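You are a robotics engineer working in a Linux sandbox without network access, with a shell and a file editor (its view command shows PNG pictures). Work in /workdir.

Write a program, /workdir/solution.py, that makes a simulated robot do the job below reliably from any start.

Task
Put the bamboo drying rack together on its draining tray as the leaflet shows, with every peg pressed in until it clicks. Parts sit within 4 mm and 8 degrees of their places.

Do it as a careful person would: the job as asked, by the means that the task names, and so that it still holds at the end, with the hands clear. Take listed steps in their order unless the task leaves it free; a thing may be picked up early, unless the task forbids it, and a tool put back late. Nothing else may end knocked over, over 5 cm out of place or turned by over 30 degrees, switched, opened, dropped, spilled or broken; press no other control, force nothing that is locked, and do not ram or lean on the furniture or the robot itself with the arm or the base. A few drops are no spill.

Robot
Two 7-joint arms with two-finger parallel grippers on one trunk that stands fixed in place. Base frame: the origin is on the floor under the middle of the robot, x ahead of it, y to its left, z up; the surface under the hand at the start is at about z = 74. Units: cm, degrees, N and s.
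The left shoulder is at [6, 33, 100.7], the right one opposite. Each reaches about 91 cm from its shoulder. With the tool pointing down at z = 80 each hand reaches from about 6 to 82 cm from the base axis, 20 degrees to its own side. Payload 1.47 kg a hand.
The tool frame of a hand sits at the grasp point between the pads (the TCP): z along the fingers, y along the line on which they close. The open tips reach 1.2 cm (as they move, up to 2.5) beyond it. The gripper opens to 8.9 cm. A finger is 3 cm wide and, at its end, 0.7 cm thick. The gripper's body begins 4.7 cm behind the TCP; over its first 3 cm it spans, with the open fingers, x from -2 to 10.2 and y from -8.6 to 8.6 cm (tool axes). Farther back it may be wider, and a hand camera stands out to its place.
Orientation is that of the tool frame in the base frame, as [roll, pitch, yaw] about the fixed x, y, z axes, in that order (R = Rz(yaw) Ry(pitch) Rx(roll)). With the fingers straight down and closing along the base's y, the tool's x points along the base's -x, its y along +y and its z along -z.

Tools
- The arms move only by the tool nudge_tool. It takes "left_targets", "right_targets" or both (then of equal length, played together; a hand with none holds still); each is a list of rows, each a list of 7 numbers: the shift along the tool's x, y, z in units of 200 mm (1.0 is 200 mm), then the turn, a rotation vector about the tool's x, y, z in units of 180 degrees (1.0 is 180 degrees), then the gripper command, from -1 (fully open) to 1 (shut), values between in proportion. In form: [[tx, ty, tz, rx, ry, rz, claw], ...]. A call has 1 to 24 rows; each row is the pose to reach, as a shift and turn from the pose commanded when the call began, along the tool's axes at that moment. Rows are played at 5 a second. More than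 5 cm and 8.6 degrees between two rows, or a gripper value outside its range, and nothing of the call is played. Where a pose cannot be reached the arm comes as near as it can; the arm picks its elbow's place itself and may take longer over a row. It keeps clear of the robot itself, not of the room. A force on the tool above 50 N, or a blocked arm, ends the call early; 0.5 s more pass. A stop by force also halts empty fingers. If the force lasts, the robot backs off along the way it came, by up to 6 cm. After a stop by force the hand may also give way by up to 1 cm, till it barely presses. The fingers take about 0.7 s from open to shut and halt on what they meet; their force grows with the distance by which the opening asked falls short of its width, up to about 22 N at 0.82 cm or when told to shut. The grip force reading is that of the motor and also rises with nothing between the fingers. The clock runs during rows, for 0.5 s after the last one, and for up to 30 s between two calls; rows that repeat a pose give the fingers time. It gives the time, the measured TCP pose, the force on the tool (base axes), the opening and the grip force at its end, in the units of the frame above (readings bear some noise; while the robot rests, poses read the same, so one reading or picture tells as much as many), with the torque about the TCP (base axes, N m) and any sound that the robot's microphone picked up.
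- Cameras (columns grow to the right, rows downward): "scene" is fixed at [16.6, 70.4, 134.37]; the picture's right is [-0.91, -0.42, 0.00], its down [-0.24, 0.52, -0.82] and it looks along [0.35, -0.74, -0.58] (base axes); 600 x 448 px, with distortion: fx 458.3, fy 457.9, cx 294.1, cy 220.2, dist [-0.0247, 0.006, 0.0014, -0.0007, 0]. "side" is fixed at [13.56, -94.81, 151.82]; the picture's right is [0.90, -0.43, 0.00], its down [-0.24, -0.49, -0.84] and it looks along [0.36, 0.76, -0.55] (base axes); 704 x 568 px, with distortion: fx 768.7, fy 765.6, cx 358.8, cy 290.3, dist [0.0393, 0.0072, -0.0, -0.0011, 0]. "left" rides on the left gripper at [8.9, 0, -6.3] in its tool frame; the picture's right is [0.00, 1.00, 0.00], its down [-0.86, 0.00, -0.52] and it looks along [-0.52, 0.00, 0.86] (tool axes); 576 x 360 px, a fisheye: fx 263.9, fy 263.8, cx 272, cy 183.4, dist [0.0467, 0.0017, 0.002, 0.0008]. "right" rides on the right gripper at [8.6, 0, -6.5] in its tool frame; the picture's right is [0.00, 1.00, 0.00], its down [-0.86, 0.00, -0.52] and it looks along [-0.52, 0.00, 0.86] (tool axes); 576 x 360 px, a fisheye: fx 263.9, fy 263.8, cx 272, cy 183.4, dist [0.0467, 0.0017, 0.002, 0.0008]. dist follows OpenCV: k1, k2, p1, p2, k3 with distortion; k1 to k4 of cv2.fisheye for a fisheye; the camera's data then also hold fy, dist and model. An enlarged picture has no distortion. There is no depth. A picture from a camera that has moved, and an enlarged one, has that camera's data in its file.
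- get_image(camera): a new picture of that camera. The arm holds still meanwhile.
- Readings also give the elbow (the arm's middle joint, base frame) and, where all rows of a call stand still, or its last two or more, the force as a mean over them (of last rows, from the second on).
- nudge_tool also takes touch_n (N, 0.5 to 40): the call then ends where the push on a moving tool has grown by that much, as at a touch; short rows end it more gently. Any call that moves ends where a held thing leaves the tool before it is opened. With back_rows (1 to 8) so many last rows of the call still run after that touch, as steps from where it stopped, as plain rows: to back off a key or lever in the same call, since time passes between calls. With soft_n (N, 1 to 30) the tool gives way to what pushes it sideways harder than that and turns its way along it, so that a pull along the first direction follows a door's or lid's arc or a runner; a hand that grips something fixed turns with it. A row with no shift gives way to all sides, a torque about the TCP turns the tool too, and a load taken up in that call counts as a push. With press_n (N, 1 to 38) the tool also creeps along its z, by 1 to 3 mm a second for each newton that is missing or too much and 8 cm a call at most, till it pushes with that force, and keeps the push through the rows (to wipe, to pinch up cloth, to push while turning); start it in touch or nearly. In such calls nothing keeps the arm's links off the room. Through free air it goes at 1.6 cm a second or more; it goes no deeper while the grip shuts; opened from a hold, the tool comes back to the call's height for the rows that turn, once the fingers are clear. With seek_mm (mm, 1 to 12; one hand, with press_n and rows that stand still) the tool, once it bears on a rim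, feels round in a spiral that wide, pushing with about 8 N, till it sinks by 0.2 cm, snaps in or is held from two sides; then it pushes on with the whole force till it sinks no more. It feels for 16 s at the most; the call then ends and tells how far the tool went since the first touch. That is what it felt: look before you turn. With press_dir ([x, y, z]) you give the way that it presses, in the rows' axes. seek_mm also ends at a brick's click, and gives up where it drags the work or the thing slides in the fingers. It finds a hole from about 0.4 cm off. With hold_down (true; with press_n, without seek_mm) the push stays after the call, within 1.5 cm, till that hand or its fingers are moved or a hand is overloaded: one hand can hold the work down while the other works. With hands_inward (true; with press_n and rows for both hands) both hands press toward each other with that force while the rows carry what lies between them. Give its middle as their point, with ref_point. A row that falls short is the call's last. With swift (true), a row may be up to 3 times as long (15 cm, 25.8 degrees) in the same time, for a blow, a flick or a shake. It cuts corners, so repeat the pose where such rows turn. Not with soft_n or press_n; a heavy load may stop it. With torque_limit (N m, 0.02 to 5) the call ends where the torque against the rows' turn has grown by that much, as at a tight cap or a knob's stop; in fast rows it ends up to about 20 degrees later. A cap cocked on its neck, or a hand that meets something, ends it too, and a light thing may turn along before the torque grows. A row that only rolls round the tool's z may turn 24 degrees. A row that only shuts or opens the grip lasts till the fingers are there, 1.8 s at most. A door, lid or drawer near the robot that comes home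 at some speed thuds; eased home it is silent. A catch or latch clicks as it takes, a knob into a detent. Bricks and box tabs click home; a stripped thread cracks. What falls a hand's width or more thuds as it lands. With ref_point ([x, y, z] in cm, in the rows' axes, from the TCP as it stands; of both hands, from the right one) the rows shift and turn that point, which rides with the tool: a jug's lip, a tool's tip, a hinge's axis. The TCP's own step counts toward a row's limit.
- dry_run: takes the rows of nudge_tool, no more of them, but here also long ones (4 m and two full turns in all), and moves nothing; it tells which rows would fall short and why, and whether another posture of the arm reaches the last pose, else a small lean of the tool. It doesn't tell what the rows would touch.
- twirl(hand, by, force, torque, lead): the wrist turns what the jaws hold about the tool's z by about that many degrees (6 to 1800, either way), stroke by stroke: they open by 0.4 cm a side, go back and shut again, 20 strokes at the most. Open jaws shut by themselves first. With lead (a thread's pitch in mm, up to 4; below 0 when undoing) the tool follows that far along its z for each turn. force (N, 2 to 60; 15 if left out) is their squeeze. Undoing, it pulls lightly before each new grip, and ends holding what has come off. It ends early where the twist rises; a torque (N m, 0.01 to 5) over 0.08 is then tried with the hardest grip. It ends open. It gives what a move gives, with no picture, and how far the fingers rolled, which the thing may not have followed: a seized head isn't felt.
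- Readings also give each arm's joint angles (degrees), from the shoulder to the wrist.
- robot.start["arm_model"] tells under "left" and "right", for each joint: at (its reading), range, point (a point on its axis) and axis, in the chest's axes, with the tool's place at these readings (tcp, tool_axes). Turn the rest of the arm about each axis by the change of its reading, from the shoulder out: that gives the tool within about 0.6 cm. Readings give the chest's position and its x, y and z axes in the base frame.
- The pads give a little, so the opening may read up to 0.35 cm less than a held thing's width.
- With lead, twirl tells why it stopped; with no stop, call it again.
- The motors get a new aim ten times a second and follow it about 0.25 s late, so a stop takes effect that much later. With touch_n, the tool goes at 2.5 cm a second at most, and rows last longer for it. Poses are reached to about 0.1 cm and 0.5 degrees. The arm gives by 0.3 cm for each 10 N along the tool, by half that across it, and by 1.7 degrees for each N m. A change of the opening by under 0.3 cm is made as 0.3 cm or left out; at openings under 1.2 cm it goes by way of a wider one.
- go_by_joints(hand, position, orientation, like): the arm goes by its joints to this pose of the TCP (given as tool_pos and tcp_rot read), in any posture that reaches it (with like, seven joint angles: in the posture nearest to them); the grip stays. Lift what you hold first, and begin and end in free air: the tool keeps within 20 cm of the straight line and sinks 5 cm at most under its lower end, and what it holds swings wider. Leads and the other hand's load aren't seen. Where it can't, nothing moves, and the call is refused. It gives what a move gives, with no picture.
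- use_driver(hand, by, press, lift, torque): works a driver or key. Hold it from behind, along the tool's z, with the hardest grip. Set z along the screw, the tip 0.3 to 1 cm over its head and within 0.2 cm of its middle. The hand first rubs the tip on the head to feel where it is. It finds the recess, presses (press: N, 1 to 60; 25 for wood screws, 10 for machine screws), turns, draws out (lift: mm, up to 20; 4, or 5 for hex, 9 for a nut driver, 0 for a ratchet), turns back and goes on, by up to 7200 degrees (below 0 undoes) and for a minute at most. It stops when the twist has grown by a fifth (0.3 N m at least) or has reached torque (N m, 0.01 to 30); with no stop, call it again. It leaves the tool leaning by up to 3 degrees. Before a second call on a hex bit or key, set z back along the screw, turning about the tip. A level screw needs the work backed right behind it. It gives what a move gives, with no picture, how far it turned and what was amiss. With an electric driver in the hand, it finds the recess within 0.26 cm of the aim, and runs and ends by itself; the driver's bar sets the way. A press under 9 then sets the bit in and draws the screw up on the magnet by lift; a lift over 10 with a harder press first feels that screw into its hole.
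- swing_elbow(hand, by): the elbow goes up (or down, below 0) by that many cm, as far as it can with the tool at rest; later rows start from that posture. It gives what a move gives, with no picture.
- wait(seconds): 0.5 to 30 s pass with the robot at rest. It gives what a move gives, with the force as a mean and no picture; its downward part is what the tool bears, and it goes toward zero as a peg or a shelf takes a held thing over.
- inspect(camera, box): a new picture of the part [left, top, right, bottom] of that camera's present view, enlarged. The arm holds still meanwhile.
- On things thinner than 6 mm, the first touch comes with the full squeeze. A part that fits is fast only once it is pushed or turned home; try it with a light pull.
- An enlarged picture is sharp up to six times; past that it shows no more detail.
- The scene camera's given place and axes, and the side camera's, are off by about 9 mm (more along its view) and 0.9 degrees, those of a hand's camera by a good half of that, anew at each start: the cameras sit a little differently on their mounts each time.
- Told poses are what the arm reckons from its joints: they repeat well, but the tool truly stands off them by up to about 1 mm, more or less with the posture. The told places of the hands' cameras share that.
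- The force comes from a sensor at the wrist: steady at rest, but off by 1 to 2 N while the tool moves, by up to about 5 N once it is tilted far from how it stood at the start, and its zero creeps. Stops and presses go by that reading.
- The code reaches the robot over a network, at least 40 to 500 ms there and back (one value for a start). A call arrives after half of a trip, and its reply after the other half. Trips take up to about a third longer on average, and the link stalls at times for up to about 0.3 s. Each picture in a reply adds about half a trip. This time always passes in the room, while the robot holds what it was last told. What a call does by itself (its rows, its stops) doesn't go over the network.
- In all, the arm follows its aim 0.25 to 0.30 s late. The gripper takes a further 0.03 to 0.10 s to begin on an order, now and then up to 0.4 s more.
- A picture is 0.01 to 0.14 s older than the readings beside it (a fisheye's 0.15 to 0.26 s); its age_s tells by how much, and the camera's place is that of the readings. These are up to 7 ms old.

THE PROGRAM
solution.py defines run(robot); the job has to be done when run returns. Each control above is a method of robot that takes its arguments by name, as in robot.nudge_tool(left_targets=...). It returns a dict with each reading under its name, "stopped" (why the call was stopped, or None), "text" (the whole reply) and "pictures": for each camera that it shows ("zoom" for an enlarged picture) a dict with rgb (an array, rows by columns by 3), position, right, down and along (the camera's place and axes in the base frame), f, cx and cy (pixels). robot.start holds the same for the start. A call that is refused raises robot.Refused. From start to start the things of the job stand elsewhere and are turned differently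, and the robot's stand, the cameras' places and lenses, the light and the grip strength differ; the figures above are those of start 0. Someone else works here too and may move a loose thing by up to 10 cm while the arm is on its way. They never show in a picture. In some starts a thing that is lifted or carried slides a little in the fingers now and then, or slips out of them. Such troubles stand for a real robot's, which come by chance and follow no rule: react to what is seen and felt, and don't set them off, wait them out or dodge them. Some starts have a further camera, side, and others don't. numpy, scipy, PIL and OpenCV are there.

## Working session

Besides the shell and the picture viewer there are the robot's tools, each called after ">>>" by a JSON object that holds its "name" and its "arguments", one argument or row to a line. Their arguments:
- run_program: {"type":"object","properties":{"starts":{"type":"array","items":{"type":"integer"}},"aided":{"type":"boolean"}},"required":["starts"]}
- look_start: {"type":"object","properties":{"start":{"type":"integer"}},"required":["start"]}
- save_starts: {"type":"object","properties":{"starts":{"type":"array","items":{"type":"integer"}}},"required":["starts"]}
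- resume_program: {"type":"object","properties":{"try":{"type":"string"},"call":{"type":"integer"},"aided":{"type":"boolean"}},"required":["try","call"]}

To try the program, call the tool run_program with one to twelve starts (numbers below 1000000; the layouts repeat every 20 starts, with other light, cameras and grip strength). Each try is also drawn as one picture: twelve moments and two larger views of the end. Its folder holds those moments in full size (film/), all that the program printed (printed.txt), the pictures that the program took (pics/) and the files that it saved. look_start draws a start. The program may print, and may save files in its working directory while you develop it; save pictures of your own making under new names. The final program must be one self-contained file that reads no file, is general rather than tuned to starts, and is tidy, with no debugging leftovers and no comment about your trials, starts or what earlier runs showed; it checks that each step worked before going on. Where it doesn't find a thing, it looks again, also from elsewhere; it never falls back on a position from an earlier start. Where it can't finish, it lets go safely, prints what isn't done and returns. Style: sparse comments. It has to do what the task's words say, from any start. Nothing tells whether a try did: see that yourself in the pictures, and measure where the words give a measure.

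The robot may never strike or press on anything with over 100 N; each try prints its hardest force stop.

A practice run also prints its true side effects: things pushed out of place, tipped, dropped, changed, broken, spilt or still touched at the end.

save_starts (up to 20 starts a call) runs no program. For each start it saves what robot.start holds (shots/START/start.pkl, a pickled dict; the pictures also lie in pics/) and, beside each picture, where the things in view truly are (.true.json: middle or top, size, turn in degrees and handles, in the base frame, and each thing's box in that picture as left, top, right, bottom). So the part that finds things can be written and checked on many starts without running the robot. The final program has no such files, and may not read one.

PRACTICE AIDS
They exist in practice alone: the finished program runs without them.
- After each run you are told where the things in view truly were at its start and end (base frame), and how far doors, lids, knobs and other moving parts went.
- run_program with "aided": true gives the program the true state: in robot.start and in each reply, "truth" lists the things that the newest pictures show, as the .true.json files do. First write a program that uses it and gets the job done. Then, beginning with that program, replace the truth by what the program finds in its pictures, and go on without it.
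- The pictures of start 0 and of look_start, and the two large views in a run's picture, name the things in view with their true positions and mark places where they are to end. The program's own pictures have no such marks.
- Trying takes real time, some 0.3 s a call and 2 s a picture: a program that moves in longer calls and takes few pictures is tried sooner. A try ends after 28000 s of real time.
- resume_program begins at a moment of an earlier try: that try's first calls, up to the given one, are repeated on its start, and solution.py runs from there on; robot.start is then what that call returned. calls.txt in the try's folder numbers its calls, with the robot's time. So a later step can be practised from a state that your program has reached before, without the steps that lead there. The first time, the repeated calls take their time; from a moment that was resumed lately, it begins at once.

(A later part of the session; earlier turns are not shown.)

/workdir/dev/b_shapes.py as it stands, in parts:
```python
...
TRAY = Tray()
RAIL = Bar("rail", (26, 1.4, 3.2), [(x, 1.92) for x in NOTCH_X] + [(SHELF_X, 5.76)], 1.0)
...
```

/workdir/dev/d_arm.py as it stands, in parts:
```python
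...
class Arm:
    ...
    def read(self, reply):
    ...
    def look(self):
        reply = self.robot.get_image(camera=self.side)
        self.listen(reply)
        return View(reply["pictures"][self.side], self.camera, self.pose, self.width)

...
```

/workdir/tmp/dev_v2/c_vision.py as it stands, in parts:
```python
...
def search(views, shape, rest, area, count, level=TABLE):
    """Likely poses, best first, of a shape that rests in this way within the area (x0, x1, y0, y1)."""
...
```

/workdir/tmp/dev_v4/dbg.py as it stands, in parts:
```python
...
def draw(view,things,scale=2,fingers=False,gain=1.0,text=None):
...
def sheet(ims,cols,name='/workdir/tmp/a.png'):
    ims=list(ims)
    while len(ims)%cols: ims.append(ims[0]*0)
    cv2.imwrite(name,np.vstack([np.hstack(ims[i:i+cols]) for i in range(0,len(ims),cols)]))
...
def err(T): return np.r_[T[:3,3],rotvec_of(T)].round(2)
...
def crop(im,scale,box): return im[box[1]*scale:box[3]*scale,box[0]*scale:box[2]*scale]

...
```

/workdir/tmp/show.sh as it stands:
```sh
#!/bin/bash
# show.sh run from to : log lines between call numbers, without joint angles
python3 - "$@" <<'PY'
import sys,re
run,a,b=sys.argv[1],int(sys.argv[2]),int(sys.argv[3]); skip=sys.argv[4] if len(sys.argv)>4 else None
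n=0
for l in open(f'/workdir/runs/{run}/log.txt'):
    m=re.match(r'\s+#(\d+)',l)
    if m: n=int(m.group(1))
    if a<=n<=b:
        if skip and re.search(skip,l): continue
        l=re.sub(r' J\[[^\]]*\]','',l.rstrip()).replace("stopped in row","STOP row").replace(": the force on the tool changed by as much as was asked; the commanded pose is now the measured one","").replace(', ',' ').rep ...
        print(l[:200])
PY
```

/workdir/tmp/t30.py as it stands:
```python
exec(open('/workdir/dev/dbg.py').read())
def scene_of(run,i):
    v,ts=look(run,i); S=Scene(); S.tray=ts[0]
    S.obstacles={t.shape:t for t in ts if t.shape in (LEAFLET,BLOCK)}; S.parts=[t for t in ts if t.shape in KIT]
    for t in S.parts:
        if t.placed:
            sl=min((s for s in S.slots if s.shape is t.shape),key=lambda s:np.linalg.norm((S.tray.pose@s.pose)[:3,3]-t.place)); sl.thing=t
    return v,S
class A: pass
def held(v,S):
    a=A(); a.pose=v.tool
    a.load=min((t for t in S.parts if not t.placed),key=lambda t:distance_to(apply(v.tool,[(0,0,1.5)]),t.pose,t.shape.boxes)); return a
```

>>> {"name": "run_program", "arguments": {
  "starts": [200,201,202,203,204,205,206,207,208,209]
}}

```text
start 200: the program ran to its end; ended at 806 s after 379 calls; force stops 0; side effects: none; picture: runs/019_start200/film.png
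truly, at the start (base frame, cm): notched rail middle [38.6, -1.6, 75.6], turned -85.0 degrees; notched rail middle [45.3, 3.5, 75.6], turned -81.0 degrees; drilled slat middle [40.7, 29.5, 75.0], turned -1.0 degrees; drilled slat middle [46.4, 28.0, 75.0], turned -3.0 degrees; drilled slat middle [52.5, 25.6, 75.0], turned 4.0 degrees; drilled slat middle [57.8, 26.6, 75.0], turned 2.0 degrees; cup shelf middle [69.3, 24.1, 74.8], turned -84.0 degrees; chopstick cup middle [76.6, -10.1, 79.0], turned -35.0 degrees; bamboo peg middle [49.9, -25.7, 79.1], turned -81.0 degrees; bamboo peg middle [50.6, -30.2, 79.1], turned -81.0 degrees; bamboo peg middle [54.3, -25.0, 79.1], turned -81.0 degrees; bamboo peg middle [55.0, -29.5, 79.1], turned -81.0 degrees; bamboo peg middle [58.6, -24.3, 79.1], turned -81.0 degrees; bamboo peg middle [59.3, -28.7, 79.1], turned -81.0 degrees; bamboo peg middle [62.9, -23.6, 79.1], turned -81.0 degrees; bamboo peg middle [63.7, -28.0, 79.1], turned -81.0 degrees
truly, at the end (base frame, cm): notched rail middle [54.2, 1.4, 76.0], turned -90.0 degrees; notched rail middle [66.2, 1.4, 76.0], turned -90.0 degrees; drilled slat middle [60.2, 7.6, 77.2], turned 90.0 degrees; drilled slat middle [60.2, 3.2, 77.2], turned 90.0 degrees; drilled slat middle [60.3, 11.9, 77.2], turned 90.0 degrees; drilled slat middle [60.3, -1.2, 77.2], turned 90.0 degrees; cup shelf middle [60.3, -7.4, 77.0], turned -90.0 degrees; chopstick cup middle [60.3, -7.4, 79.4], turned -65.0 degrees; bamboo peg middle [63.3, 11.9, 81.5], turned -27.0 degrees; bamboo peg middle [57.3, 11.9, 81.5], turned 70.0 degrees; bamboo peg middle [63.3, -1.2, 81.5], turned -51.0 degrees; bamboo peg middle [57.2, -1.2, 81.5], turned -51.0 degrees; bamboo peg middle [63.2, 7.6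, 81.5], turned -15.0 degrees; bamboo peg middle [57.2, 7.6, 81.5], turned -50.0 degrees; bamboo peg middle [63.2, 3.2, 81.5], turned -63.0 degrees; bamboo peg middle [57.2, 3.2, 81.5], turned -51.0 degrees
The rack is assembled.
real 1139s 0 troubles

start 201: the program ran to its end; ended at 653 s after 284 calls; force stops 0; side effects: none; picture: runs/019_start201/film.png
truly, at the start (base frame, cm): notched rail middle [35.1, -1.4, 75.6], turned -90.0 degrees; notched rail middle [41.0, -0.1, 75.6], turned -83.0 degrees; drilled slat middle [37.0, 26.7, 75.0], turned 1.0 degrees; drilled slat middle [41.6, 23.3, 75.0], turned 1.0 degrees; drilled slat middle [45.4, 31.1, 75.0], turned -3.0 degrees; drilled slat middle [52.3, 26.8, 75.0], turned -6.0 degrees; cup shelf middle [64.6, 27.4, 74.8], turned 42.0 degrees; chopstick cup middle [68.7, -4.5, 79.0], turned -94.0 degrees; bamboo peg middle [50.1, -17.0, 79.1], turned -120.0 degrees; bamboo peg middle [47.8, -20.9, 79.1], turned -120.0 degrees; bamboo peg middle [53.9, -19.3, 79.1], turned -120.0 degrees; bamboo peg middle [51.6, -23.1, 79.1], turned -120.0 degrees; bamboo peg middle [57.7, -21.5, 79.1], turned -120.0 degrees; bamboo peg middle [55.4, -25.4, 79.1], turned -120.0 degrees; bamboo peg middle [61.5, -23.7, 79.1], turned -120.0 degrees; bamboo peg middle [59.2, -27.6, 79.1], turned -120.0 degrees
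truly, at the end (base frame, cm): notched rail middle [61.2, 1.4, 76.0], turned -90.0 degrees; notched rail middle [49.2, 1.3, 76.0], turned -90.0 degrees; drilled slat middle [55.2, 11.9, 77.2], turned 90.0 degrees; drilled slat middle [55.3, 3.2, 77.2], turned 90.0 degrees; drilled slat middle [55.2, -1.3, 77.2], turned 90.0 degrees; drilled slat middle [55.2, 7.6, 77.2], turned 90.0 degrees; cup shelf middle [55.2, -7.5, 77.0], turned 90.0 degrees; chopstick cup middle [55.3, -7.4, 79.4], turned -99.0 degrees; bamboo peg middle [58.2, 11.9, 81.5], turned 7.0 degrees; bamboo peg middle [52.2, 11.9, 81.5], turned -92.0 degrees; bamboo peg middle [58.2, 7.6, 81.5], turned -103.0 degrees; bamboo peg middle [52.2, 7.6, 81.5], turned -91.0 degrees; bamboo peg middle [52.3, 3.2, 81.5], turned -103.0 degrees; bamboo peg middle [58.3, 3.2, 81.5], turned -90.0 degrees; bamboo peg middle [52.2, -1.3, 81.5], turned -90.0 degrees; bamboo peg middle [58.2, -1.3, 81.5], turned -90.0 degrees
The rack is assembled.
real 1006s 0 troubles

start 202: the program ran to its end; ended at 841 s after 325 calls; force stops 0; side effects: none; picture: runs/019_start202/film.png
truly, at the start (base frame, cm): notched rail middle [39.2, 6.4, 75.6], turned -81.0 degrees; notched rail middle [45.2, 4.1, 75.6], turned -90.0 degrees; drilled slat middle [39.7, 32.3, 75.0], turned 165.0 degrees; drilled slat middle [47.3, 35.1, 75.0], turned -6.0 degrees; drilled slat middle [52.7, 30.5, 75.0], turned 172.0 degrees; drilled slat middle [57.4, 32.1, 75.0], turned 0.0 degrees; cup shelf middle [69.6, 32.4, 74.8], turned 127.0 degrees; chopstick cup middle [64.8, -19.0, 79.0], turned -107.0 degrees; bamboo peg middle [40.0, -18.2, 79.1], turned -76.0 degrees; bamboo peg middle [41.1, -22.6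, 79.1], turned -76.0 degrees; bamboo peg middle [44.3, -17.2, 79.1], turned -76.0 degrees; bamboo peg middle [45.4, -21.5, 79.1], turned -76.0 degrees; bamboo peg middle [48.6, -16.1, 79.1], turned -76.0 degrees; bamboo peg middle [49.6, -20.5, 79.1], turned -76.0 degrees; bamboo peg middle [52.9, -15.1, 79.1], turned -76.0 degrees; bamboo peg middle [53.9, -19.5, 79.1], turned -76.0 degrees
truly, at the end (base frame, cm): notched rail middle [54.2, 6.5, 76.0], turned -90.0 degrees; notched rail middle [66.2, 6.4, 76.0], turned -90.0 degrees; drilled slat middle [60.3, 17.0, 77.2], turned 90.0 degrees; drilled slat middle [60.3, 12.7, 77.2], turned -90.0 degrees; drilled slat middle [60.2, 8.2, 77.2], turned 90.0 degrees; drilled slat middle [60.3, 3.9, 77.2], turned 90.0 degrees; cup shelf middle [60.2, -2.3, 77.0], turned 90.0 degrees; chopstick cup middle [60.3, -2.4, 79.4], turned -89.0 degrees; bamboo peg middle [63.3, 17.0, 81.5], turned -11.0 degrees; bamboo peg middle [57.2, 3.9, 81.5], turned -59.0 degrees; bamboo peg middle [63.3, 3.9, 81.5], turned -57.0 degrees; bamboo peg middle [57.2, 8.2, 81.6], turned 72.0 degrees; bamboo peg middle [57.3, 12.7, 81.5], turned 51.0 degrees; bamboo peg middle [63.3, 8.2, 81.6], turned 13.0 degrees; bamboo peg middle [57.3, 17.0, 81.5], turned -46.0 degrees; bamboo peg middle [63.3, 12.7, 81.5], turned -47.0 degrees
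The rack is assembled.
real 1147s 1 troubles

start 203: the program ran to its end; ended at 675 s after 296 calls; force stops 0; side effects: none; picture: runs/019_start203/film.png
truly, at the start (base frame, cm): notched rail middle [39.0, 2.2, 75.6], turned -96.0 degrees; notched rail middle [45.4, -1.6, 75.6], turned -82.0 degrees; drilled slat middle [39.2, 30.8, 75.0], turned 0.0 degrees; drilled slat middle [44.5, 28.3, 75.0], turned 13.0 degrees; drilled slat middle [50.2, 27.7, 75.0], turned 2.0 degrees; drilled slat middle [61.7, 28.6, 75.0], turned -16.0 degrees; cup shelf middle [70.9, 26.4, 74.8], turned -3.0 degrees; chopstick cup middle [71.3, -25.3, 79.0], turned 33.0 degrees; bamboo peg middle [47.3, -19.6, 79.1], turned -93.0 degrees; bamboo peg middle [47.1, -24.1, 79.1], turned -93.0 degrees; bamboo peg middle [51.7, -19.9, 79.1], turned -93.0 degrees; bamboo peg middle [51.5, -24.3, 79.1], turned -93.0 degrees; bamboo peg middle [56.1, -20.1, 79.1], turned -93.0 degrees; bamboo peg middle [55.9, -24.6, 79.1], turned -93.0 degrees; bamboo peg middle [60.5, -20.3, 79.1], turned -93.0 degrees; bamboo peg middle [60.3, -24.8, 79.1], turned -93.0 degrees
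truly, at the end (base frame, cm): notched rail middle [66.2, 1.3, 76.0], turned -90.0 degrees; notched rail middle [54.2, 1.3, 76.0], turned -90.0 degrees; drilled slat middle [60.1, -1.4, 77.2], turned 90.0 degrees; drilled slat middle [60.1, 11.9, 77.2], turned 90.0 degrees; drilled slat middle [60.1, 3.1, 77.2], turned 90.0 degrees; drilled slat middle [60.2, 7.5, 77.2], turned -90.0 degrees; cup shelf middle [60.2, -7.5, 77.0], turned 90.0 degrees; chopstick cup middle [60.3, -7.7, 79.4], turned 51.0 degrees; bamboo peg middle [63.1, 11.9, 81.5], turned -51.0 degrees; bamboo peg middle [63.1, 3.1, 81.5], turned -75.0 degrees; bamboo peg middle [57.2, 7.5, 81.5], turned -75.0 degrees; bamboo peg middle [57.0, -1.3, 81.5], turned -75.0 degrees; bamboo peg middle [57.1, 11.9, 81.5], turned 45.0 degrees; bamboo peg middle [63.2, 7.5, 81.5], turned -27.0 degrees; bamboo peg middle [57.1, 3.1, 81.6], turned -75.0 degrees; bamboo peg middle [63.1, -1.4, 81.5], turned -63.0 degrees
The rack is assembled.
real 1035s 1 troubles

start 204: the program ran to its end; ended at 615 s after 284 calls; force stops 0; side effects: none; picture: runs/019_start204/film.png
truly, at the start (base frame, cm): notched rail middle [50.9, 6.2, 75.6], turned -84.0 degrees; notched rail middle [56.3, 8.4, 75.6], turned -86.0 degrees; drilled slat middle [50.3, 33.7, 75.0], turned 7.0 degrees; drilled slat middle [56.9, 35.3, 75.0], turned -10.0 degrees; drilled slat middle [62.9, 32.3, 75.0], turned -2.0 degrees; drilled slat middle [70.5, 31.3, 75.0], turned 6.0 degrees; cup shelf middle [78.7, 32.0, 74.8], turned 166.0 degrees; chopstick cup middle [81.3, -14.4, 79.0], turned -127.0 degrees; bamboo peg middle [57.2, -15.5, 79.1], turned -90.0 degrees; bamboo peg middle [57.2, -20.0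, 79.1], turned -90.0 degrees; bamboo peg middle [61.6, -15.5, 79.1], turned -90.0 degrees; bamboo peg middle [61.6, -20.0, 79.1], turned -90.0 degrees; bamboo peg middle [66.0, -15.5, 79.1], turned -90.0 degrees; bamboo peg middle [66.0, -20.0, 79.1], turned -90.0 degrees; bamboo peg middle [70.4, -15.5, 79.1], turned -90.0 degrees; bamboo peg middle [70.4, -20.0, 79.1], turned -90.0 degrees
truly, at the end (base frame, cm): notched rail middle [76.2, 6.4, 76.0], turned -90.0 degrees; notched rail middle [64.2, 6.4, 76.0], turned -90.0 degrees; drilled slat middle [70.2, 8.1, 77.2], turned 90.0 degrees; drilled slat middle [70.1, 16.9, 77.2], turned -90.0 degrees; drilled slat middle [70.2, 3.7, 77.2], turned -90.0 degrees; drilled slat middle [70.2, 12.5, 77.2], turned 90.0 degrees; cup shelf middle [70.2, -2.4, 77.0], turned 90.0 degrees; chopstick cup middle [70.3, -2.4, 79.4], turned -109.0 degrees; bamboo peg middle [73.1, 16.9, 81.5], turned -84.0 degrees; bamboo peg middle [67.2, 12.5, 81.5], turned -12.0 degrees; bamboo peg middle [67.1, 16.9, 81.5], turned -95.0 degrees; bamboo peg middle [67.2, 3.7, 81.5], turned -12.0 degrees; bamboo peg middle [73.2, 12.5, 81.5], turned -36.0 degrees; bamboo peg middle [73.2, 8.1, 81.5], turned -47.0 degrees; bamboo peg middle [67.2, 8.1, 81.5], turned -48.0 degrees; bamboo peg middle [73.2, 3.7, 81.5], turned -11.0 degrees
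The rack is assembled.
real 936s 0 troubles

start 205: the program ran to its end; ended at 699 s after 371 calls; force stops 0; side effects: none; picture: runs/019_start205/film.png
truly, at the start (base frame, cm): notched rail middle [39.2, 8.3, 75.6], turned -96.0 degrees; notched rail middle [46.0, 7.1, 75.6], turned -95.0 degrees; drilled slat middle [38.9, 32.9, 75.0], turned -10.0 degrees; drilled slat middle [45.8, 35.5, 75.0], turned -1.0 degrees; drilled slat middle [50.9, 34.7, 75.0], turned 8.0 degrees; drilled slat middle [57.5, 34.2, 75.0], turned 11.0 degrees; cup shelf middle [65.0, 32.0, 74.8], turned -2.0 degrees; chopstick cup middle [75.6, -22.5, 79.0], turned 148.0 degrees; bamboo peg middle [40.8, -16.8, 79.1], turned -83.0 degrees; bamboo peg middle [41.4, -21.3, 79.1], turned -83.0 degrees; bamboo peg middle [45.2, -16.3, 79.1], turned -83.0 degrees; bamboo peg middle [45.7, -20.8, 79.1], turned -83.0 degrees; bamboo peg middle [49.6, -15.8, 79.1], turned -83.0 degrees; bamboo peg middle [50.1, -20.3, 79.1], turned -83.0 degrees; bamboo peg middle [54.0, -15.3, 79.1], turned -83.0 degrees; bamboo peg middle [54.5, -19.8, 79.1], turned -83.0 degrees
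truly, at the end (base frame, cm): notched rail middle [54.2, 6.3, 76.0], turned -90.0 degrees; notched rail middle [66.2, 6.3, 76.0], turned -90.0 degrees; drilled slat middle [60.2, 12.6, 77.2], turned -90.0 degrees; drilled slat middle [60.1, 3.7, 77.2], turned -90.0 degrees; drilled slat middle [60.3, 8.2, 77.2], turned 90.0 degrees; drilled slat middle [60.2, 16.9, 77.2], turned 90.0 degrees; cup shelf middle [60.2, -2.5, 77.0], turned -90.0 degrees; chopstick cup middle [60.2, -2.4, 79.4], turned 130.0 degrees; bamboo peg middle [63.1, 3.7, 81.5], turned -67.0 degrees; bamboo peg middle [57.2, 12.6, 81.5], turned 41.0 degrees; bamboo peg middle [57.1, 3.7, 81.5], turned -79.0 degrees; bamboo peg middle [63.3, 8.2, 81.5], turned -6.0 degrees; bamboo peg middle [63.2, 12.5, 81.5], turned -53.0 degrees; bamboo peg middle [57.2, 8.2, 81.5], turned -55.0 degrees; bamboo peg middle [63.2, 16.9, 81.5], turned -17.0 degrees; bamboo peg middle [57.2, 16.9, 81.5], turned 8.0 degrees
The rack is assembled.
real 1103s 1 troubles

start 206: the program ran to its end; ended at 604 s after 299 calls; force stops 0; side effects: none; picture: runs/019_start206/film.png
truly, at the start (base frame, cm): notched rail middle [36.0, 14.1, 75.6], turned 92.0 degrees; notched rail middle [43.6, 2.1, 75.6], turned 74.0 degrees; drilled slat middle [40.7, 29.8, 75.0], turned -6.0 degrees; drilled slat middle [46.3, 27.2, 75.0], turned 6.0 degrees; drilled slat middle [52.3, 28.3, 75.0], turned 4.0 degrees; drilled slat middle [58.5, 29.1, 75.0], turned -1.0 degrees; cup shelf middle [68.5, 29.0, 74.8], turned 2.0 degrees; chopstick cup middle [58.9, -22.3, 79.0], turned -78.0 degrees; bamboo peg middle [38.5, -19.6, 79.1], turned -90.0 degrees; bamboo peg middle [38.5, -24.1, 79.1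], turned -90.0 degrees; bamboo peg middle [42.9, -19.7, 79.1], turned -90.0 degrees; bamboo peg middle [42.9, -24.2, 79.1], turned -90.0 degrees; bamboo peg middle [47.3, -19.7, 79.1], turned -90.0 degrees; bamboo peg middle [47.3, -24.2, 79.1], turned -90.0 degrees; bamboo peg middle [51.7, -19.7, 79.1], turned -90.0 degrees; bamboo peg middle [51.7, -24.2, 79.1], turned -90.0 degrees
truly, at the end (base frame, cm): notched rail middle [54.2, 1.6, 76.0], turned -90.0 degrees; notched rail middle [66.2, 1.6, 76.0], turned -90.0 degrees; drilled slat middle [60.2, -1.0, 77.2], turned -90.0 degrees; drilled slat middle [60.2, 12.2, 77.2], turned 90.0 degrees; drilled slat middle [60.2, 7.8, 77.2], turned 90.0 degrees; drilled slat middle [60.2, 3.4, 77.2], turned 90.0 degrees; cup shelf middle [60.2, -7.1, 77.0], turned 90.0 degrees; chopstick cup middle [60.3, -7.1, 79.4], turned -69.0 degrees; bamboo peg middle [63.1, -1.0, 81.5], turned -1.0 degrees; bamboo peg middle [57.1, -1.0, 81.5], turned -73.0 degrees; bamboo peg middle [63.2, 3.4, 81.5], turned -73.0 degrees; bamboo peg middle [57.2, 7.8, 81.5], turned 72.0 degrees; bamboo peg middle [57.2, 12.2, 81.5], turned 35.0 degrees; bamboo peg middle [57.3, 3.4, 81.5], turned -71.0 degrees; bamboo peg middle [63.2, 12.2, 81.5], turned -48.0 degrees; bamboo peg middle [63.2, 7.8, 81.5], turned 11.0 degrees
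The rack is assembled.
real 994s 0 troubles

start 207: the program ran to its end; ended at 944 s after 516 calls; force stops 0; side effects: none; picture: runs/019_start207/film.png
truly, at the start (base frame, cm): notched rail middle [34.9, 0.6, 75.6], turned -86.0 degrees; notched rail middle [40.0, -0.3, 75.6], turned -88.0 degrees; drilled slat middle [34.7, 25.2, 75.0], turned 4.0 degrees; drilled slat middle [49.0, 27.0, 75.0], turned 0.0 degrees; drilled slat middle [69.6, 8.9, 75.0], turned -164.0 degrees; drilled slat middle [54.6, 27.9, 75.0], turned 2.0 degrees; cup shelf middle [66.3, 31.0, 74.8], turned 101.0 degrees; chopstick cup middle [69.8, -11.1, 79.0], turned 174.0 degrees; bamboo peg middle [40.2, -20.3, 79.1], turned -85.0 degrees; bamboo peg middle [40.6, -24.7, 79.1], turned -85.0 degrees; bamboo peg middle [44.6, -19.9, 79.1], turned -85.0 degrees; bamboo peg middle [45.0, -24.4, 79.1], turned -85.0 degrees; bamboo peg middle [49.0, -19.5, 79.1], turned -85.0 degrees; bamboo peg middle [49.4, -24.0, 79.1], turned -85.0 degrees; bamboo peg middle [53.4, -19.2, 79.1], turned -85.0 degrees; bamboo peg middle [53.7, -23.6, 79.1], turned -85.0 degrees
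truly, at the end (base frame, cm): notched rail middle [61.2, 1.4, 76.0], turned -90.0 degrees; notched rail middle [49.2, 1.3, 76.0], turned -90.0 degrees; drilled slat middle [55.3, 11.9, 77.2], turned 90.0 degrees; drilled slat middle [55.3, 7.5, 77.2], turned 90.0 degrees; drilled slat middle [55.2, -1.2, 77.2], turned -90.0 degrees; drilled slat middle [55.2, 3.1, 77.2], turned 90.0 degrees; cup shelf middle [55.2, -7.4, 77.0], turned 90.0 degrees; chopstick cup middle [55.1, -7.3, 79.4], turned -169.0 degrees; bamboo peg middle [52.1, -1.2, 81.6], turned -67.0 degrees; bamboo peg middle [58.2, -1.2, 81.5], turned -68.0 degrees; bamboo peg middle [58.3, 12.0, 81.6], turned 26.0 degrees; bamboo peg middle [52.2, 3.1, 81.5], turned -66.0 degrees; bamboo peg middle [52.3, 7.5, 81.5], turned -55.0 degrees; bamboo peg middle [58.2, 3.1, 81.5], turned -67.0 degrees; bamboo peg middle [52.3, 11.9, 81.5], turned 79.0 degrees; bamboo peg middle [58.3, 7.5, 81.6], turned 18.0 degrees
The rack is assembled.
real 1281s 3 troubles

start 208: the program ran to its end; ended at 718 s after 354 calls; force stops 0; side effects: none; picture: runs/019_start208/film.png
truly, at the start (base frame, cm): notched rail middle [50.7, -3.0, 75.6], turned 92.0 degrees; notched rail middle [55.9, -3.3, 75.6], turned -84.0 degrees; drilled slat middle [49.4, 27.3, 75.0], turned 1.0 degrees; drilled slat middle [55.4, 26.3, 75.0], turned 17.0 degrees; drilled slat middle [64.9, 28.4, 75.0], turned -15.0 degrees; drilled slat middle [71.5, 26.0, 75.0], turned 177.0 degrees; cup shelf middle [81.4, 26.5, 74.8], turned -166.0 degrees; chopstick cup middle [83.1, -21.2, 79.0], turned 27.0 degrees; bamboo peg middle [61.9, -23.6, 79.1], turned -69.0 degrees; bamboo peg middle [63.5, -27.8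, 79.1], turned -69.0 degrees; bamboo peg middle [66.0, -22.0, 79.1], turned -69.0 degrees; bamboo peg middle [67.6, -26.2, 79.1], turned -69.0 degrees; bamboo peg middle [70.1, -20.4, 79.1], turned -69.0 degrees; bamboo peg middle [71.7, -24.6, 79.1], turned -69.0 degrees; bamboo peg middle [74.2, -18.8, 79.1], turned -69.0 degrees; bamboo peg middle [75.8, -23.0, 79.1], turned -69.0 degrees
truly, at the end (base frame, cm): notched rail middle [64.2, 1.4, 76.0], turned -90.0 degrees; notched rail middle [76.2, 1.4, 76.0], turned -90.0 degrees; drilled slat middle [70.2, 3.2, 77.2], turned 90.0 degrees; drilled slat middle [70.1, 12.0, 77.2], turned 90.0 degrees; drilled slat middle [70.1, 7.6, 77.2], turned -90.0 degrees; drilled slat middle [70.1, -1.2, 77.2], turned -90.0 degrees; cup shelf middle [70.3, -7.5, 77.0], turned -90.0 degrees; chopstick cup middle [70.3, -7.4, 79.4], turned 45.0 degrees; bamboo peg middle [67.1, 12.0, 81.5], turned 20.0 degrees; bamboo peg middle [73.1, 12.0, 81.5], turned -51.0 degrees; bamboo peg middle [67.1, 7.6, 81.5], turned -15.0 degrees; bamboo peg middle [73.0, -1.2, 81.6], turned -7.0 degrees; bamboo peg middle [67.3, 3.2, 81.5], turned 8.0 degrees; bamboo peg middle [73.2, 3.1, 81.6], turned -50.0 degrees; bamboo peg middle [67.1, -1.2, 81.5], turned -51.0 degrees; bamboo peg middle [73.1, 7.6, 81.5], turned -51.0 degrees
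The rack is assembled.
real 1073s 2 troubles

start 209: the program ran to its end; ended at 633 s after 287 calls; force stops 0; side effects: none; picture: runs/019_start209/film.png
truly, at the start (base frame, cm): notched rail middle [44.2, -6.2, 75.6], turned -93.0 degrees; notched rail middle [51.5, -3.5, 75.6], turned -88.0 degrees; drilled slat middle [44.3, 19.5, 75.0], turned 12.0 degrees; drilled slat middle [51.2, 24.7, 75.0], turned 12.0 degrees; drilled slat middle [56.9, 21.5, 75.0], turned -1.0 degrees; drilled slat middle [63.3, 22.1, 75.0], turned 3.0 degrees; cup shelf middle [71.9, 23.4, 74.8], turned 4.0 degrees; chopstick cup middle [62.9, -35.0, 79.0], turned 116.0 degrees; bamboo peg middle [46.5, -23.0, 79.1], turned -90.0 degrees; bamboo peg middle [46.5, -27.5, 79.1], turned -90.0 degrees; bamboo peg middle [50.9, -23.0, 79.1], turned -90.0 degrees; bamboo peg middle [50.9, -27.5, 79.1], turned -90.0 degrees; bamboo peg middle [55.3, -23.0, 79.1], turned -90.0 degrees; bamboo peg middle [55.3, -27.5, 79.1], turned -90.0 degrees; bamboo peg middle [59.7, -23.0, 79.1], turned -90.0 degrees; bamboo peg middle [59.7, -27.5, 79.1], turned -90.0 degrees
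truly, at the end (base frame, cm): notched rail middle [71.2, -3.7, 76.0], turned -90.0 degrees; notched rail middle [59.2, -3.7, 76.0], turned -90.0 degrees; drilled slat middle [65.1, 2.6, 77.2], turned 90.0 degrees; drilled slat middle [65.2, 7.0, 77.2], turned 90.0 degrees; drilled slat middle [65.1, -6.2, 77.2], turned 90.0 degrees; drilled slat middle [65.2, -1.9, 77.2], turned 90.0 degrees; cup shelf middle [65.2, -12.5, 77.0], turned 90.0 degrees; chopstick cup middle [65.1, -12.5, 79.4], turned 134.0 degrees; bamboo peg middle [68.1, -6.2, 81.5], turned -72.0 degrees; bamboo peg middle [62.1, -6.2, 81.5], turned -72.0 degrees; bamboo peg middle [68.2, -1.9, 81.5], turned -48.0 degrees; bamboo peg middle [68.1, 2.6, 81.5], turned -12.0 degrees; bamboo peg middle [62.1, 2.6, 81.5], turned -71.0 degrees; bamboo peg middle [62.2, -1.9, 81.5], turned -60.0 degrees; bamboo peg middle [68.2, 7.0, 81.5], turned -48.0 degrees; bamboo peg middle [62.2, 7.0, 81.5], turned -37.0 degrees
The rack is assembled.
real 1005s 0 troubles
```

```bash
cd /workdir; cat > tmp/brief.py <<'E'
import sys,re,subprocess
for run in sys.argv[1:]:
    L=subprocess.run(['python','tmp/sum.py',run],capture_output=True,text=True).stdout.strip().split('\n')
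    print(L[0], 'clicks', sum(l.count('click') for l in L), 'lines', len(L))
    for l in L[1:]:
        shorts=re.findall(r' (-?\d?\.\d+|-?\d\.\d)(?= |$)',l)
        if 'CHE' in l:
            v=re.findall(r'v([\d.]+)/z(-?[\d.]+)/xy([\d.]+)',l); print('  CHECK',len(v),'min share',min(float(a) for a,b,c in v),'z',min(float(b) for a,b,c in v),max(float(b) for a,b,c in v),'xy',max(float(c) for a,b,c in v), re.findall(r'lose\S*',l))
        elif re.search(r'!!|SEEK|HAND|SET|PRESS|lose|REFUSED|Trace| no\(',l) or len(shorts)>3: print('  ',l[:420])
E
python tmp/brief.py $(ls runs | grep ^019)
```

```text
##### 019_start200 clicks 8 lines 18
   #135 npegsla1 R h.74 h.07 1.01 no(0.02) E[.05,.01|-.1,.1] 89.78 1.01 1.01 1.01 1.0 1.02 .82 click(0.78) E[.07,.15|.1,-.3] 89.78
   #200 fpegsla3 R h.64 h.12 1.0 no(0.02) E[-.01,.02|.09,-1.56] -3.04 1.01 .99 1.01 1.0 1.0 1.01 .99 1.0 1.01 1.0 1.02 1.02 1.01 1.01 .98 1.01 .99 1.0 1.0 .99 1.0 .99 1.0 .99 .98 1.0 .99 1.0 1.0 1.0 .97 .98 .98 1.01 1.0 1.01 .99 .98 .98 .99 h.21 .93 click(0.88) E[-.1,-.11|-.38,-.34] -29.9
  CHECK 16 min share 0.78 z -0.07 0.13 xy 0.11 []
##### 019_start201 clicks 8 lines 18
   #205 npegsla3 R h.64 h.20 1.0 no(0.02) E[-.03,.09|-.27,-.73] -29.99 1.01 .85 click(0.82) E[.15,.01|-1.02,-.24] -29.99
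  CHECK 16 min share 0.79 z -0.03 0.13 xy 0.12 []
##### 019_start202 clicks 8 lines 19
   #50 sla1 L h.99 lose:slat@L17 !!#56 part slipped out
   #57 sla1 SEEK:slat found:slat[40.69 31.72 75.0 0.0 0.0 64.14] 0.93 L h.94 h.92 .41 .02 v0.97/z0.16/xy0.07
   #177 fpegsla2 R h.64 h.48 .82 no(0.27) click(0.48) E[-.05,-.0|-.5,-.85] 6.32
   #215 fpegsla3 R h.38 h.01 .97 no(0.03) E[.04,.02|-.22,.06] 41.62 .97 .81 click(0.77) E[.16,.06|-.46,1.74] 41.62
   #240 npegsla3 R h.65 h.26 .99 no(0.02) E[.01,.04|-1.07,1.24] 101.58 .95 .97 .97 .78 click(0.75) E[-.15,.32|.66,-.75] 101.58
  CHECK 16 min share 0.68 z -0.07 0.12 xy 0.09 []
##### 019_start203 clicks 8 lines 19
   #20 frai R h.80~.92~.90 lose:rail@L9 !!#30 part is not in the fingers as it should be
   #31 frai SEEK:rail found:rail[45.52 -1.55 75.6 0.0 -0.0 -81.8] 0.88 R h.78~.36~.39 h.79~.87~.79 .04 v0.97/z-0.08/xy0.06
   #134 fpegsla1 R h.88 h.64 .8 no(0.34) click(0.44) E[-.1,-.07|.34,-.64] 5.65
  CHECK 16 min share 0.81 z -0.02 0.08 xy 0.14 []
##### 019_start204 clicks 8 lines 18
   #132 npegsla1 L h.62 h.60 1.02 no(0.03) E[-.03,.01|.08,-.12] -77.95 1.01 .84 click(0.8) E[.22,-.09|-.22,-.06] -77.95
  CHECK 16 min share 0.8 z -0.06 0.14 xy 0.16 []
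##### 019_start205 clicks 8 lines 19
   #73 sla3 L h.97 lose:slat@L25 !!#79 part slipped out
   #80 sla3 SEEK:slat found:slat[51.97 33.75 75.0 0.0 0.0 109.05] 0.91 L h.99 h.90 -.0 v0.86/z0.10/xy0.04
   #128 fpegsla1 R h.33 h.08 .94 no(0.04) E[-.01,-.04|-.28,-.16] 42.2 .95 .96 .94 .94 .96 .93 .96 .97 .96 .94 .92 .77 click(0.76) E[.22,.19|-.13,-.15] 42.2
   #174 npegsla1 R h.56 h.17 1.1 no(0.03) E[-.03,-.03|.07,-.07] 42.1 1.13 .98 click(0.82) E[.12,-.01|.34,.37] 42.1
   #199 fpegsla2 R h.64 h.26 .81 no(0.34) click(0.45) E[-.04,.0|.39,-.15] 6.7
   #219 npegsla2 R h.40 h.32 1.0 no(0.04) E[.06,-.02|.3,.2] 9.38 .97 .81 click(0.78) E[.3,.11|.1,.3] 9.38
   #243 fpegsla3 R h.48 h.19 .95 no(0.03) E[.1,-.11|.12,-.19] 3.44 .95 .96 .95 .96 .96 .95 .97 .89 click(0.86) E[.4,-.02|.19,-.46] 3.44
   #280 npegsla3 R h.72 h.19 .94 no(0.02) E[.03,.01|.32,-.01] -17.48 .97 .78 no(0.35) click(0.42) E[.13,-.08|.19,.06] -17.48
   #324 npegsla4 R h.65 h.07 .95 no(0.02) E[-.03,-.03|-.04,-.14] -29.6 .95 .75 click(0.73) E[.22,-.09|.24,-.21] -29.6
  CHECK 16 min share 0.72 z -0.06 0.08 xy 0.11 []
##### 019_start206 clicks 8 lines 18
   #117 fpegsla1 R h.64 h.16 .8 no(0.3) click(0.45) E[-.07,-.06|-.13,-.29] 6.08
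   #207 npegsla3 R h.66 h.03 .99 no(0.06) E[.11,.08|.47,.39] -3.08 .97 .94 .96 .96 .95 .95 .94 .78 click(0.82) E[.39,-.02|-.67,-.04] -3.08
  CHECK 16 min share 0.76 z -0.04 0.1 xy 0.1 []
##### 019_start207 clicks 8 lines 21
   #38 nrai R h.24~.20~.50(-0.15,0.38,3.51) lose:rail@L13 !!#47 part is not in the fingers as it should be
   #48 nrai SEEK:rail found:rail[40.3 -0.33 75.6 0.0 0.0 -89.39] 0.89 R h.67~.21~.50 h.74~.61~.66 -.03 v0.95/z0.07/xy0.05
   #123 cupshe L h.89~.89~.89 lose:shelf@L39 !!#129 part slipped out
   #130 cupshe SEEK:shelf found:shelf[65.53 27.76 74.8 0.0 0.0 12.14] 0.92 L h.93 lose:shelf@L45 !!#145 part slipped out
   #146 cupshe SEEK:shelf found:shelf[63.69 18.85 74.8 -0.0 -0.0 -174.46] 0.94 L h.90 h.87~.88~.88 -.03 v0.98/z0.08/xy0.06
   #168 fpegsla1 R h.51 h.04 1.01 no(0.03) E[.09,.05|-.2,.1] 89.81 .99 .95 .98 .97 .97 .97 .96 .97 .97 .96 .98 .97 .96 .97 .97 .97 .97 .96 .96 .98 .98 .95 .96 .96 .97 .97 .96 .97 .97 .95 .96 .98 .86 no(0.54) .98 .96 .99 .96 .98 .97 .98 h.12 .95 no(0.02) E[.08,.03|.08,.12] 78.0 .97 .94 .95 .97 .97 .95 .96 .8 click(0.8) E[.5,.11|.45,.3] 78.0
   #297 npegsla1 R h.53 h.28 1.15 no(0.02) E[-.04,.04|-.34,.48] 113.7 1.14 .96 click(0.74) E[.17,.18|.66,.26] 113.7
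   #322 fpegsla2 R h.61 h.17 .99 no(0.03) E[.11,.04|-.04,.22] 53.73 .98 .96 .99 .99 .97 .97 .98 .96 .98 .99 .99 .95 .99 .98 .99 .98 .98 .81 click(0.76) E[.56,.28|-.4,.2] 53.73
   #379 npegsla2 R h.69 h.00 1.02 no(0.02) E[.06,.04|.25,-.13] -18.07 1.02 .83 click(0.78) E[.16,-.06|.04,1.8] -18.07
   #403 fpegsla3 R h.59 h.31 1.0 no(0.01) E[-.01,.04|-.1,.17] -3.47 1.0 1.0 1.0 1.0 .98 .84 no(0.36) click(0.44) E[.06,-.05|.05,-.09] -3.47
   #454 fpegsla4 R h.57 h.32 .83 no(0.38) click(0.44) E[-.0,-.04|.22,-.57] -3.74
   #474 npegsla4 R h.48 h.12 .8 no(0.36) click(0.39) E[-.02,-.04|.04,.14] -3.27
  CHECK 16 min share 0.63 z -0.23 0.02 xy 0.18 []
##### 019_start208 clicks 8 lines 20
   #63 sla2 L lose:slat@L20 !!#68 fingers did not close on the part
   #69 sla2 SEEK:slat found:slat[58.86 30.45 75.0 0.0 0.0 69.69] 0.96 L h.98 h.90~.90~.90 .03 v0.93/z0.09/xy0.08
   #106 sla4 L h.89~.87~.89 lose:slat@L34 !!#112 part slipped out
   #113 sla4 SEEK:slat found:slat[71.41 26.54 75.0 0.0 0.0 87.16] 0.91 L h.90 h.88~.87~.88 -.02 v0.93/z0.01/xy0.08
   #156 fpegsla1 R h.92 h.60 .87 no(0.37) click(0.45) E[-.09,-.01|.02,-.36] 3.16
   #232 fpegsla3 R h.84 h.24 .98 no(0.4) click(0.42) E[-.1,.01|-.16,.32] 3.02
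   #253 npegsla3 R h.61 h.39 1.01 no(0.04) E[.13,-.06|-.04,-.67] 29.75 .97 .82 click(0.76) E[.21,-.01|-.1,-.17] 29.75
   #278 fpegsla4 R h.80 h.47 1.0 no(0.54) click(0.42) E[-.19,-.15|.26,-.43] 5.82
   #300 npegsla4 R h.64 h.08 1.01 no(0.02) E[.03,-.01|-.09,-.11] -5.76 .99 1.01 1.0 .98 .83 click(0.76) E[-.0,-.29|.25,-.48] -5.76
  CHECK 16 min share 0.84 z -0.1 0.07 xy 0.16 []
##### 019_start209 clicks 8 lines 18
   #118 fpegsla1 R h.52 h.40 1.01 no(0.04) E[-.02,.08|.27,-.33] 5.81 1.0 .9 click(0.85) E[.16,.01|.59,-.16] 5.81
  CHECK 16 min share 0.8 z -0.06 0.09 xy 0.08 []
```

```bash
cd /workdir; export OMP_NUM_THREADS=1; tmp/show.sh 019_start203 26 29 'ob (peg|slat)|#[0-9]+ t'; tmp/show.sh 019_start207 43 46 'ob (peg|slat)|#[0-9]+ t';  python - <<'E'
exec(open('/workdir/tmp/t30.py').read())
ims=[]
for run,i in (('019_start203',9),('019_start207',13),('019_start207',19),('019_start203',15)):
    v,ts=look(run,i); ims.append(draw(v,[t for t in ts if t.shape in (RAIL,TRAY)],2,text=f'{run} {i}'))
sheet(ims,2)
E
```

```text
  #27 look 9 miss [-0.0 -0.02 0.02]
   ob rail at [39.11 2.36 75.62] d[-0.01 0.01 0.02 -0.0 0.0 0.03] s0.87/180
   held rail at [45.52 -1.45 75.62] d[0.1 0.08 0.0 0.01 -0.03 0.09] s0.80
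   held rail at [44.32 7.1 75.6] d[-8.72 0.09 0.0 -0.03 -0.0 -0.05] s0.92 loose
   held rail at [45.53 -1.56 76.05] d[0.02 0.08 0.45 -0.01 -4.94 0.01] s0.90 loose
  #44 look 13 miss [-0.05 -0.07 -0.04]
   held rail at [40.27 -0.2 75.6] d[-0.03 0.05 -0.0 0.01 0.04 -0.02] s0.24
   held rail at [40.13 4.19 75.6] d[-4.37 0.0 0.0 0.0 0.0 0.01] s0.20 loose
   held rail at [40.29 -0.02 75.98] d[-0.15 0.08 0.38 -0.0 3.51 -0.04] s0.50 loose
```

View /workdir/tmp/a.png

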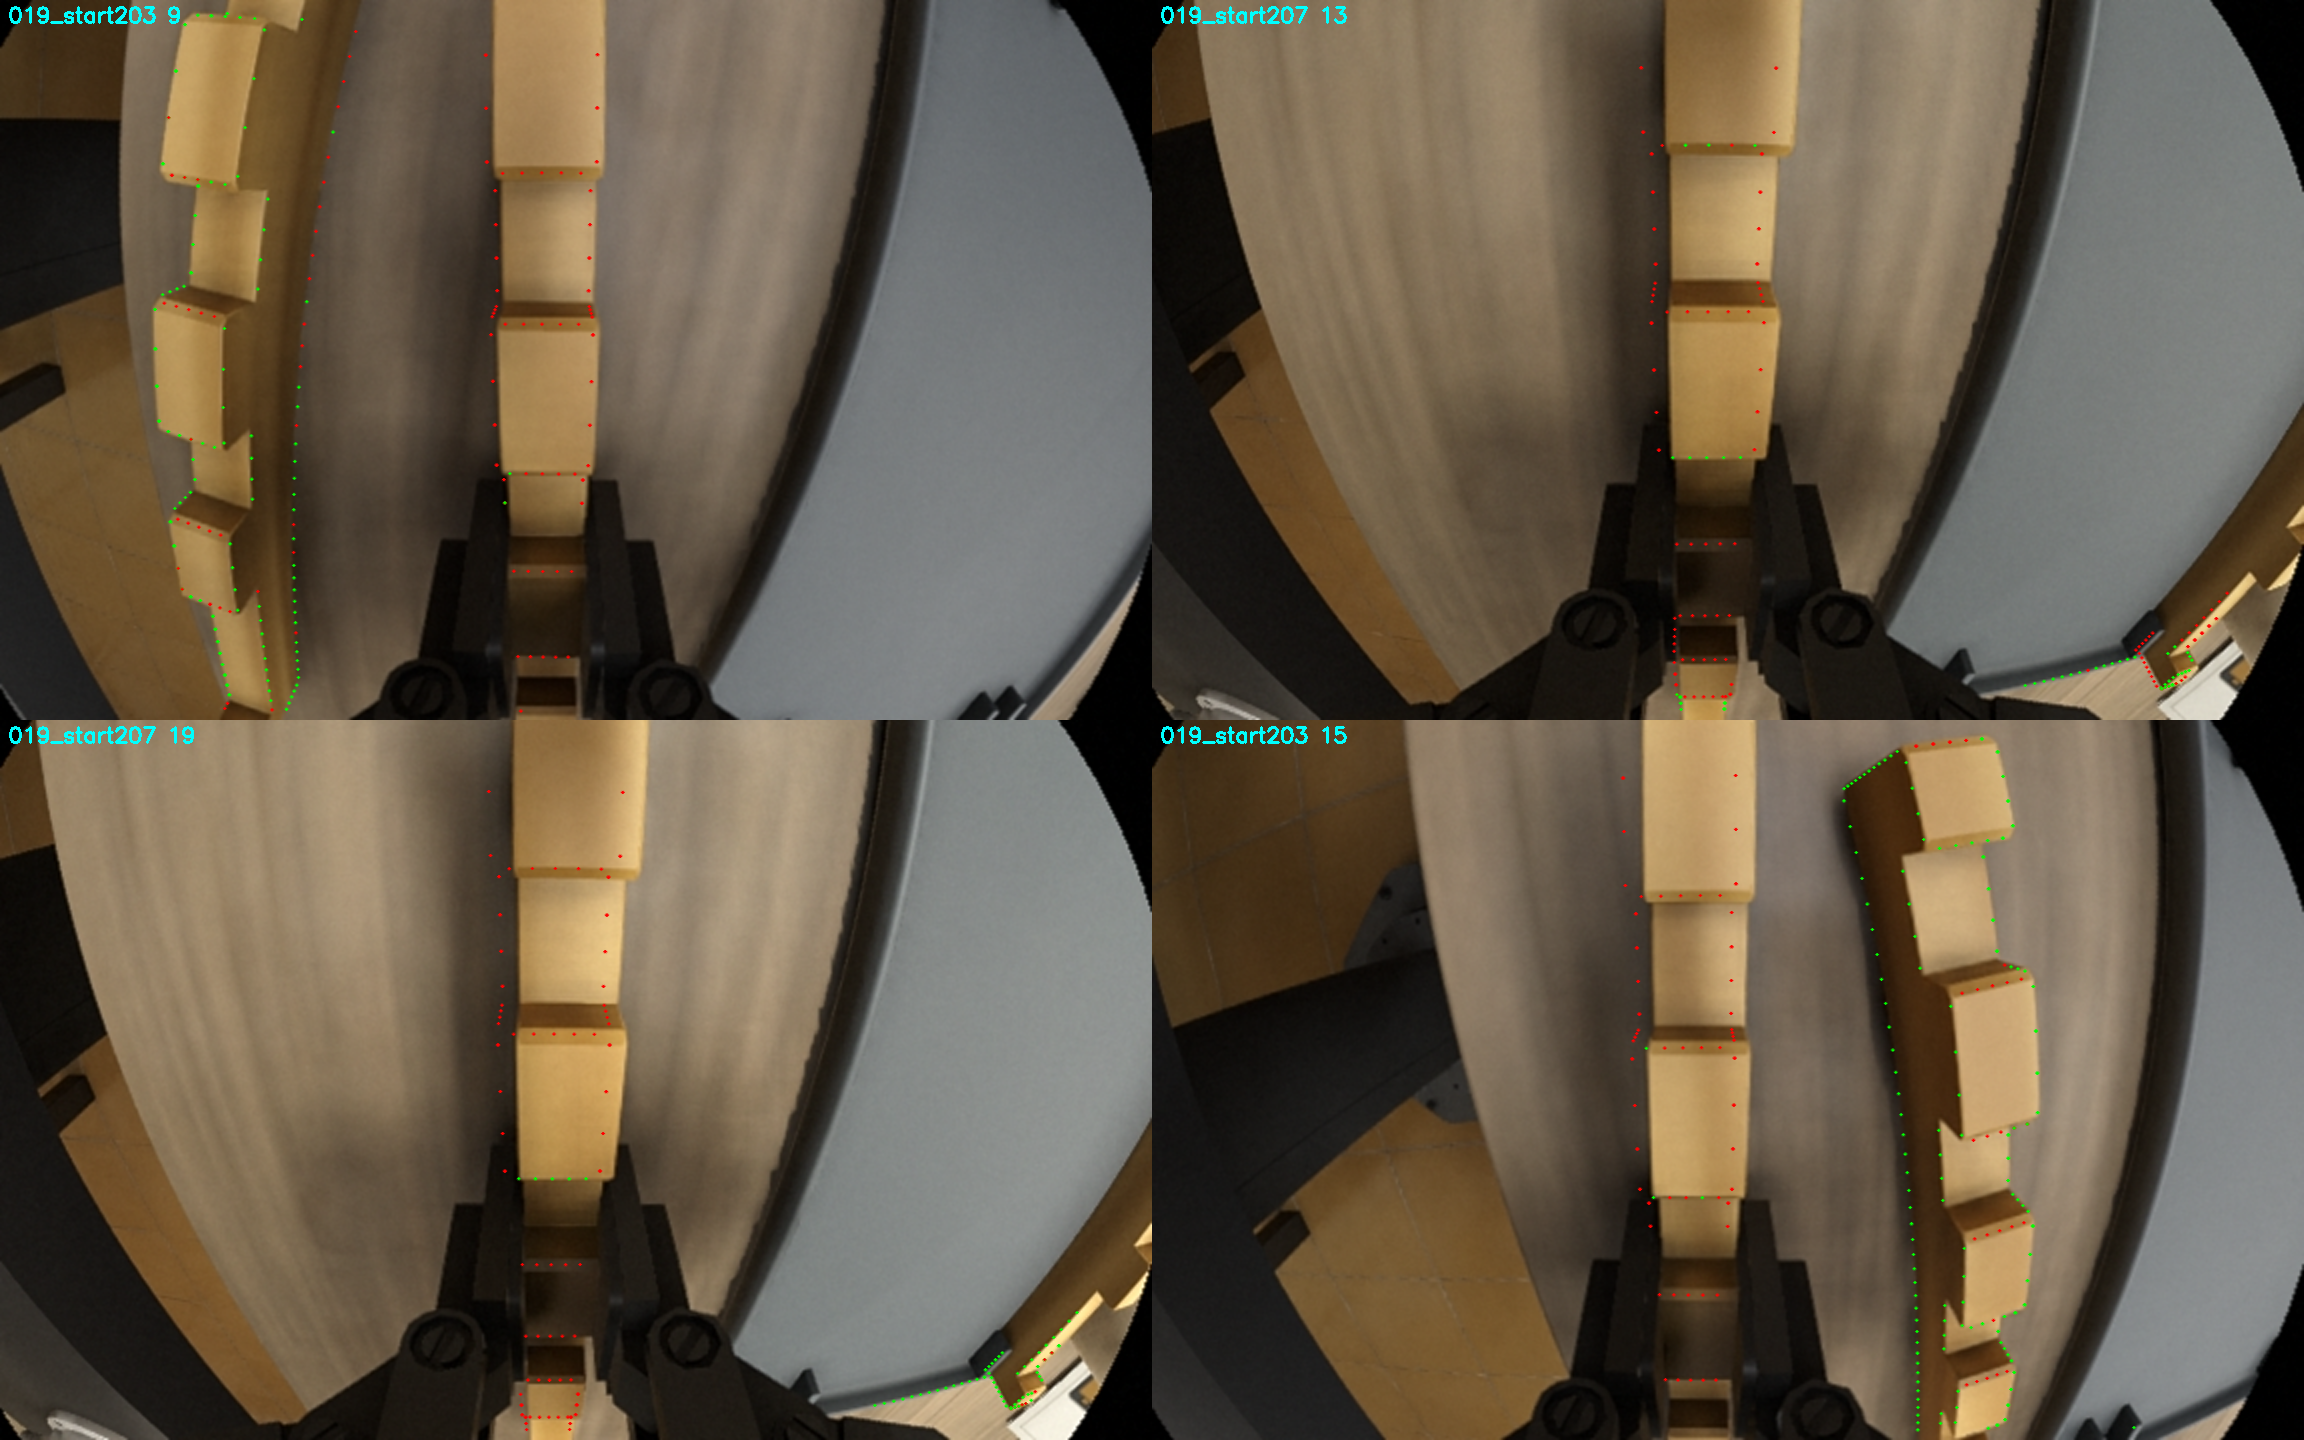

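```bash
cd /workdir; export OMP_NUM_THREADS=1; python - <<'E'
exec(open('/workdir/tmp/t30.py').read())
ims=[]
for run,i in (('019_start207',8),('019_start204',8)):
    v,ts=look(run,i); print(v.width, err(v.camera.error))
    a=draw(v,[],4,fingers=True,gain=1.8); b=draw(v,[],4,gain=1.8)
    ims+= [crop(b,4,(60,200,260,360)),crop(a,4,(300,200,500,360))]
sheet(ims,2)
E
```

```text
Traceback (most recent call last):
  File "<stdin>", line 4, in <module>
AttributeError: 'View' object has no attribute 'width'
```

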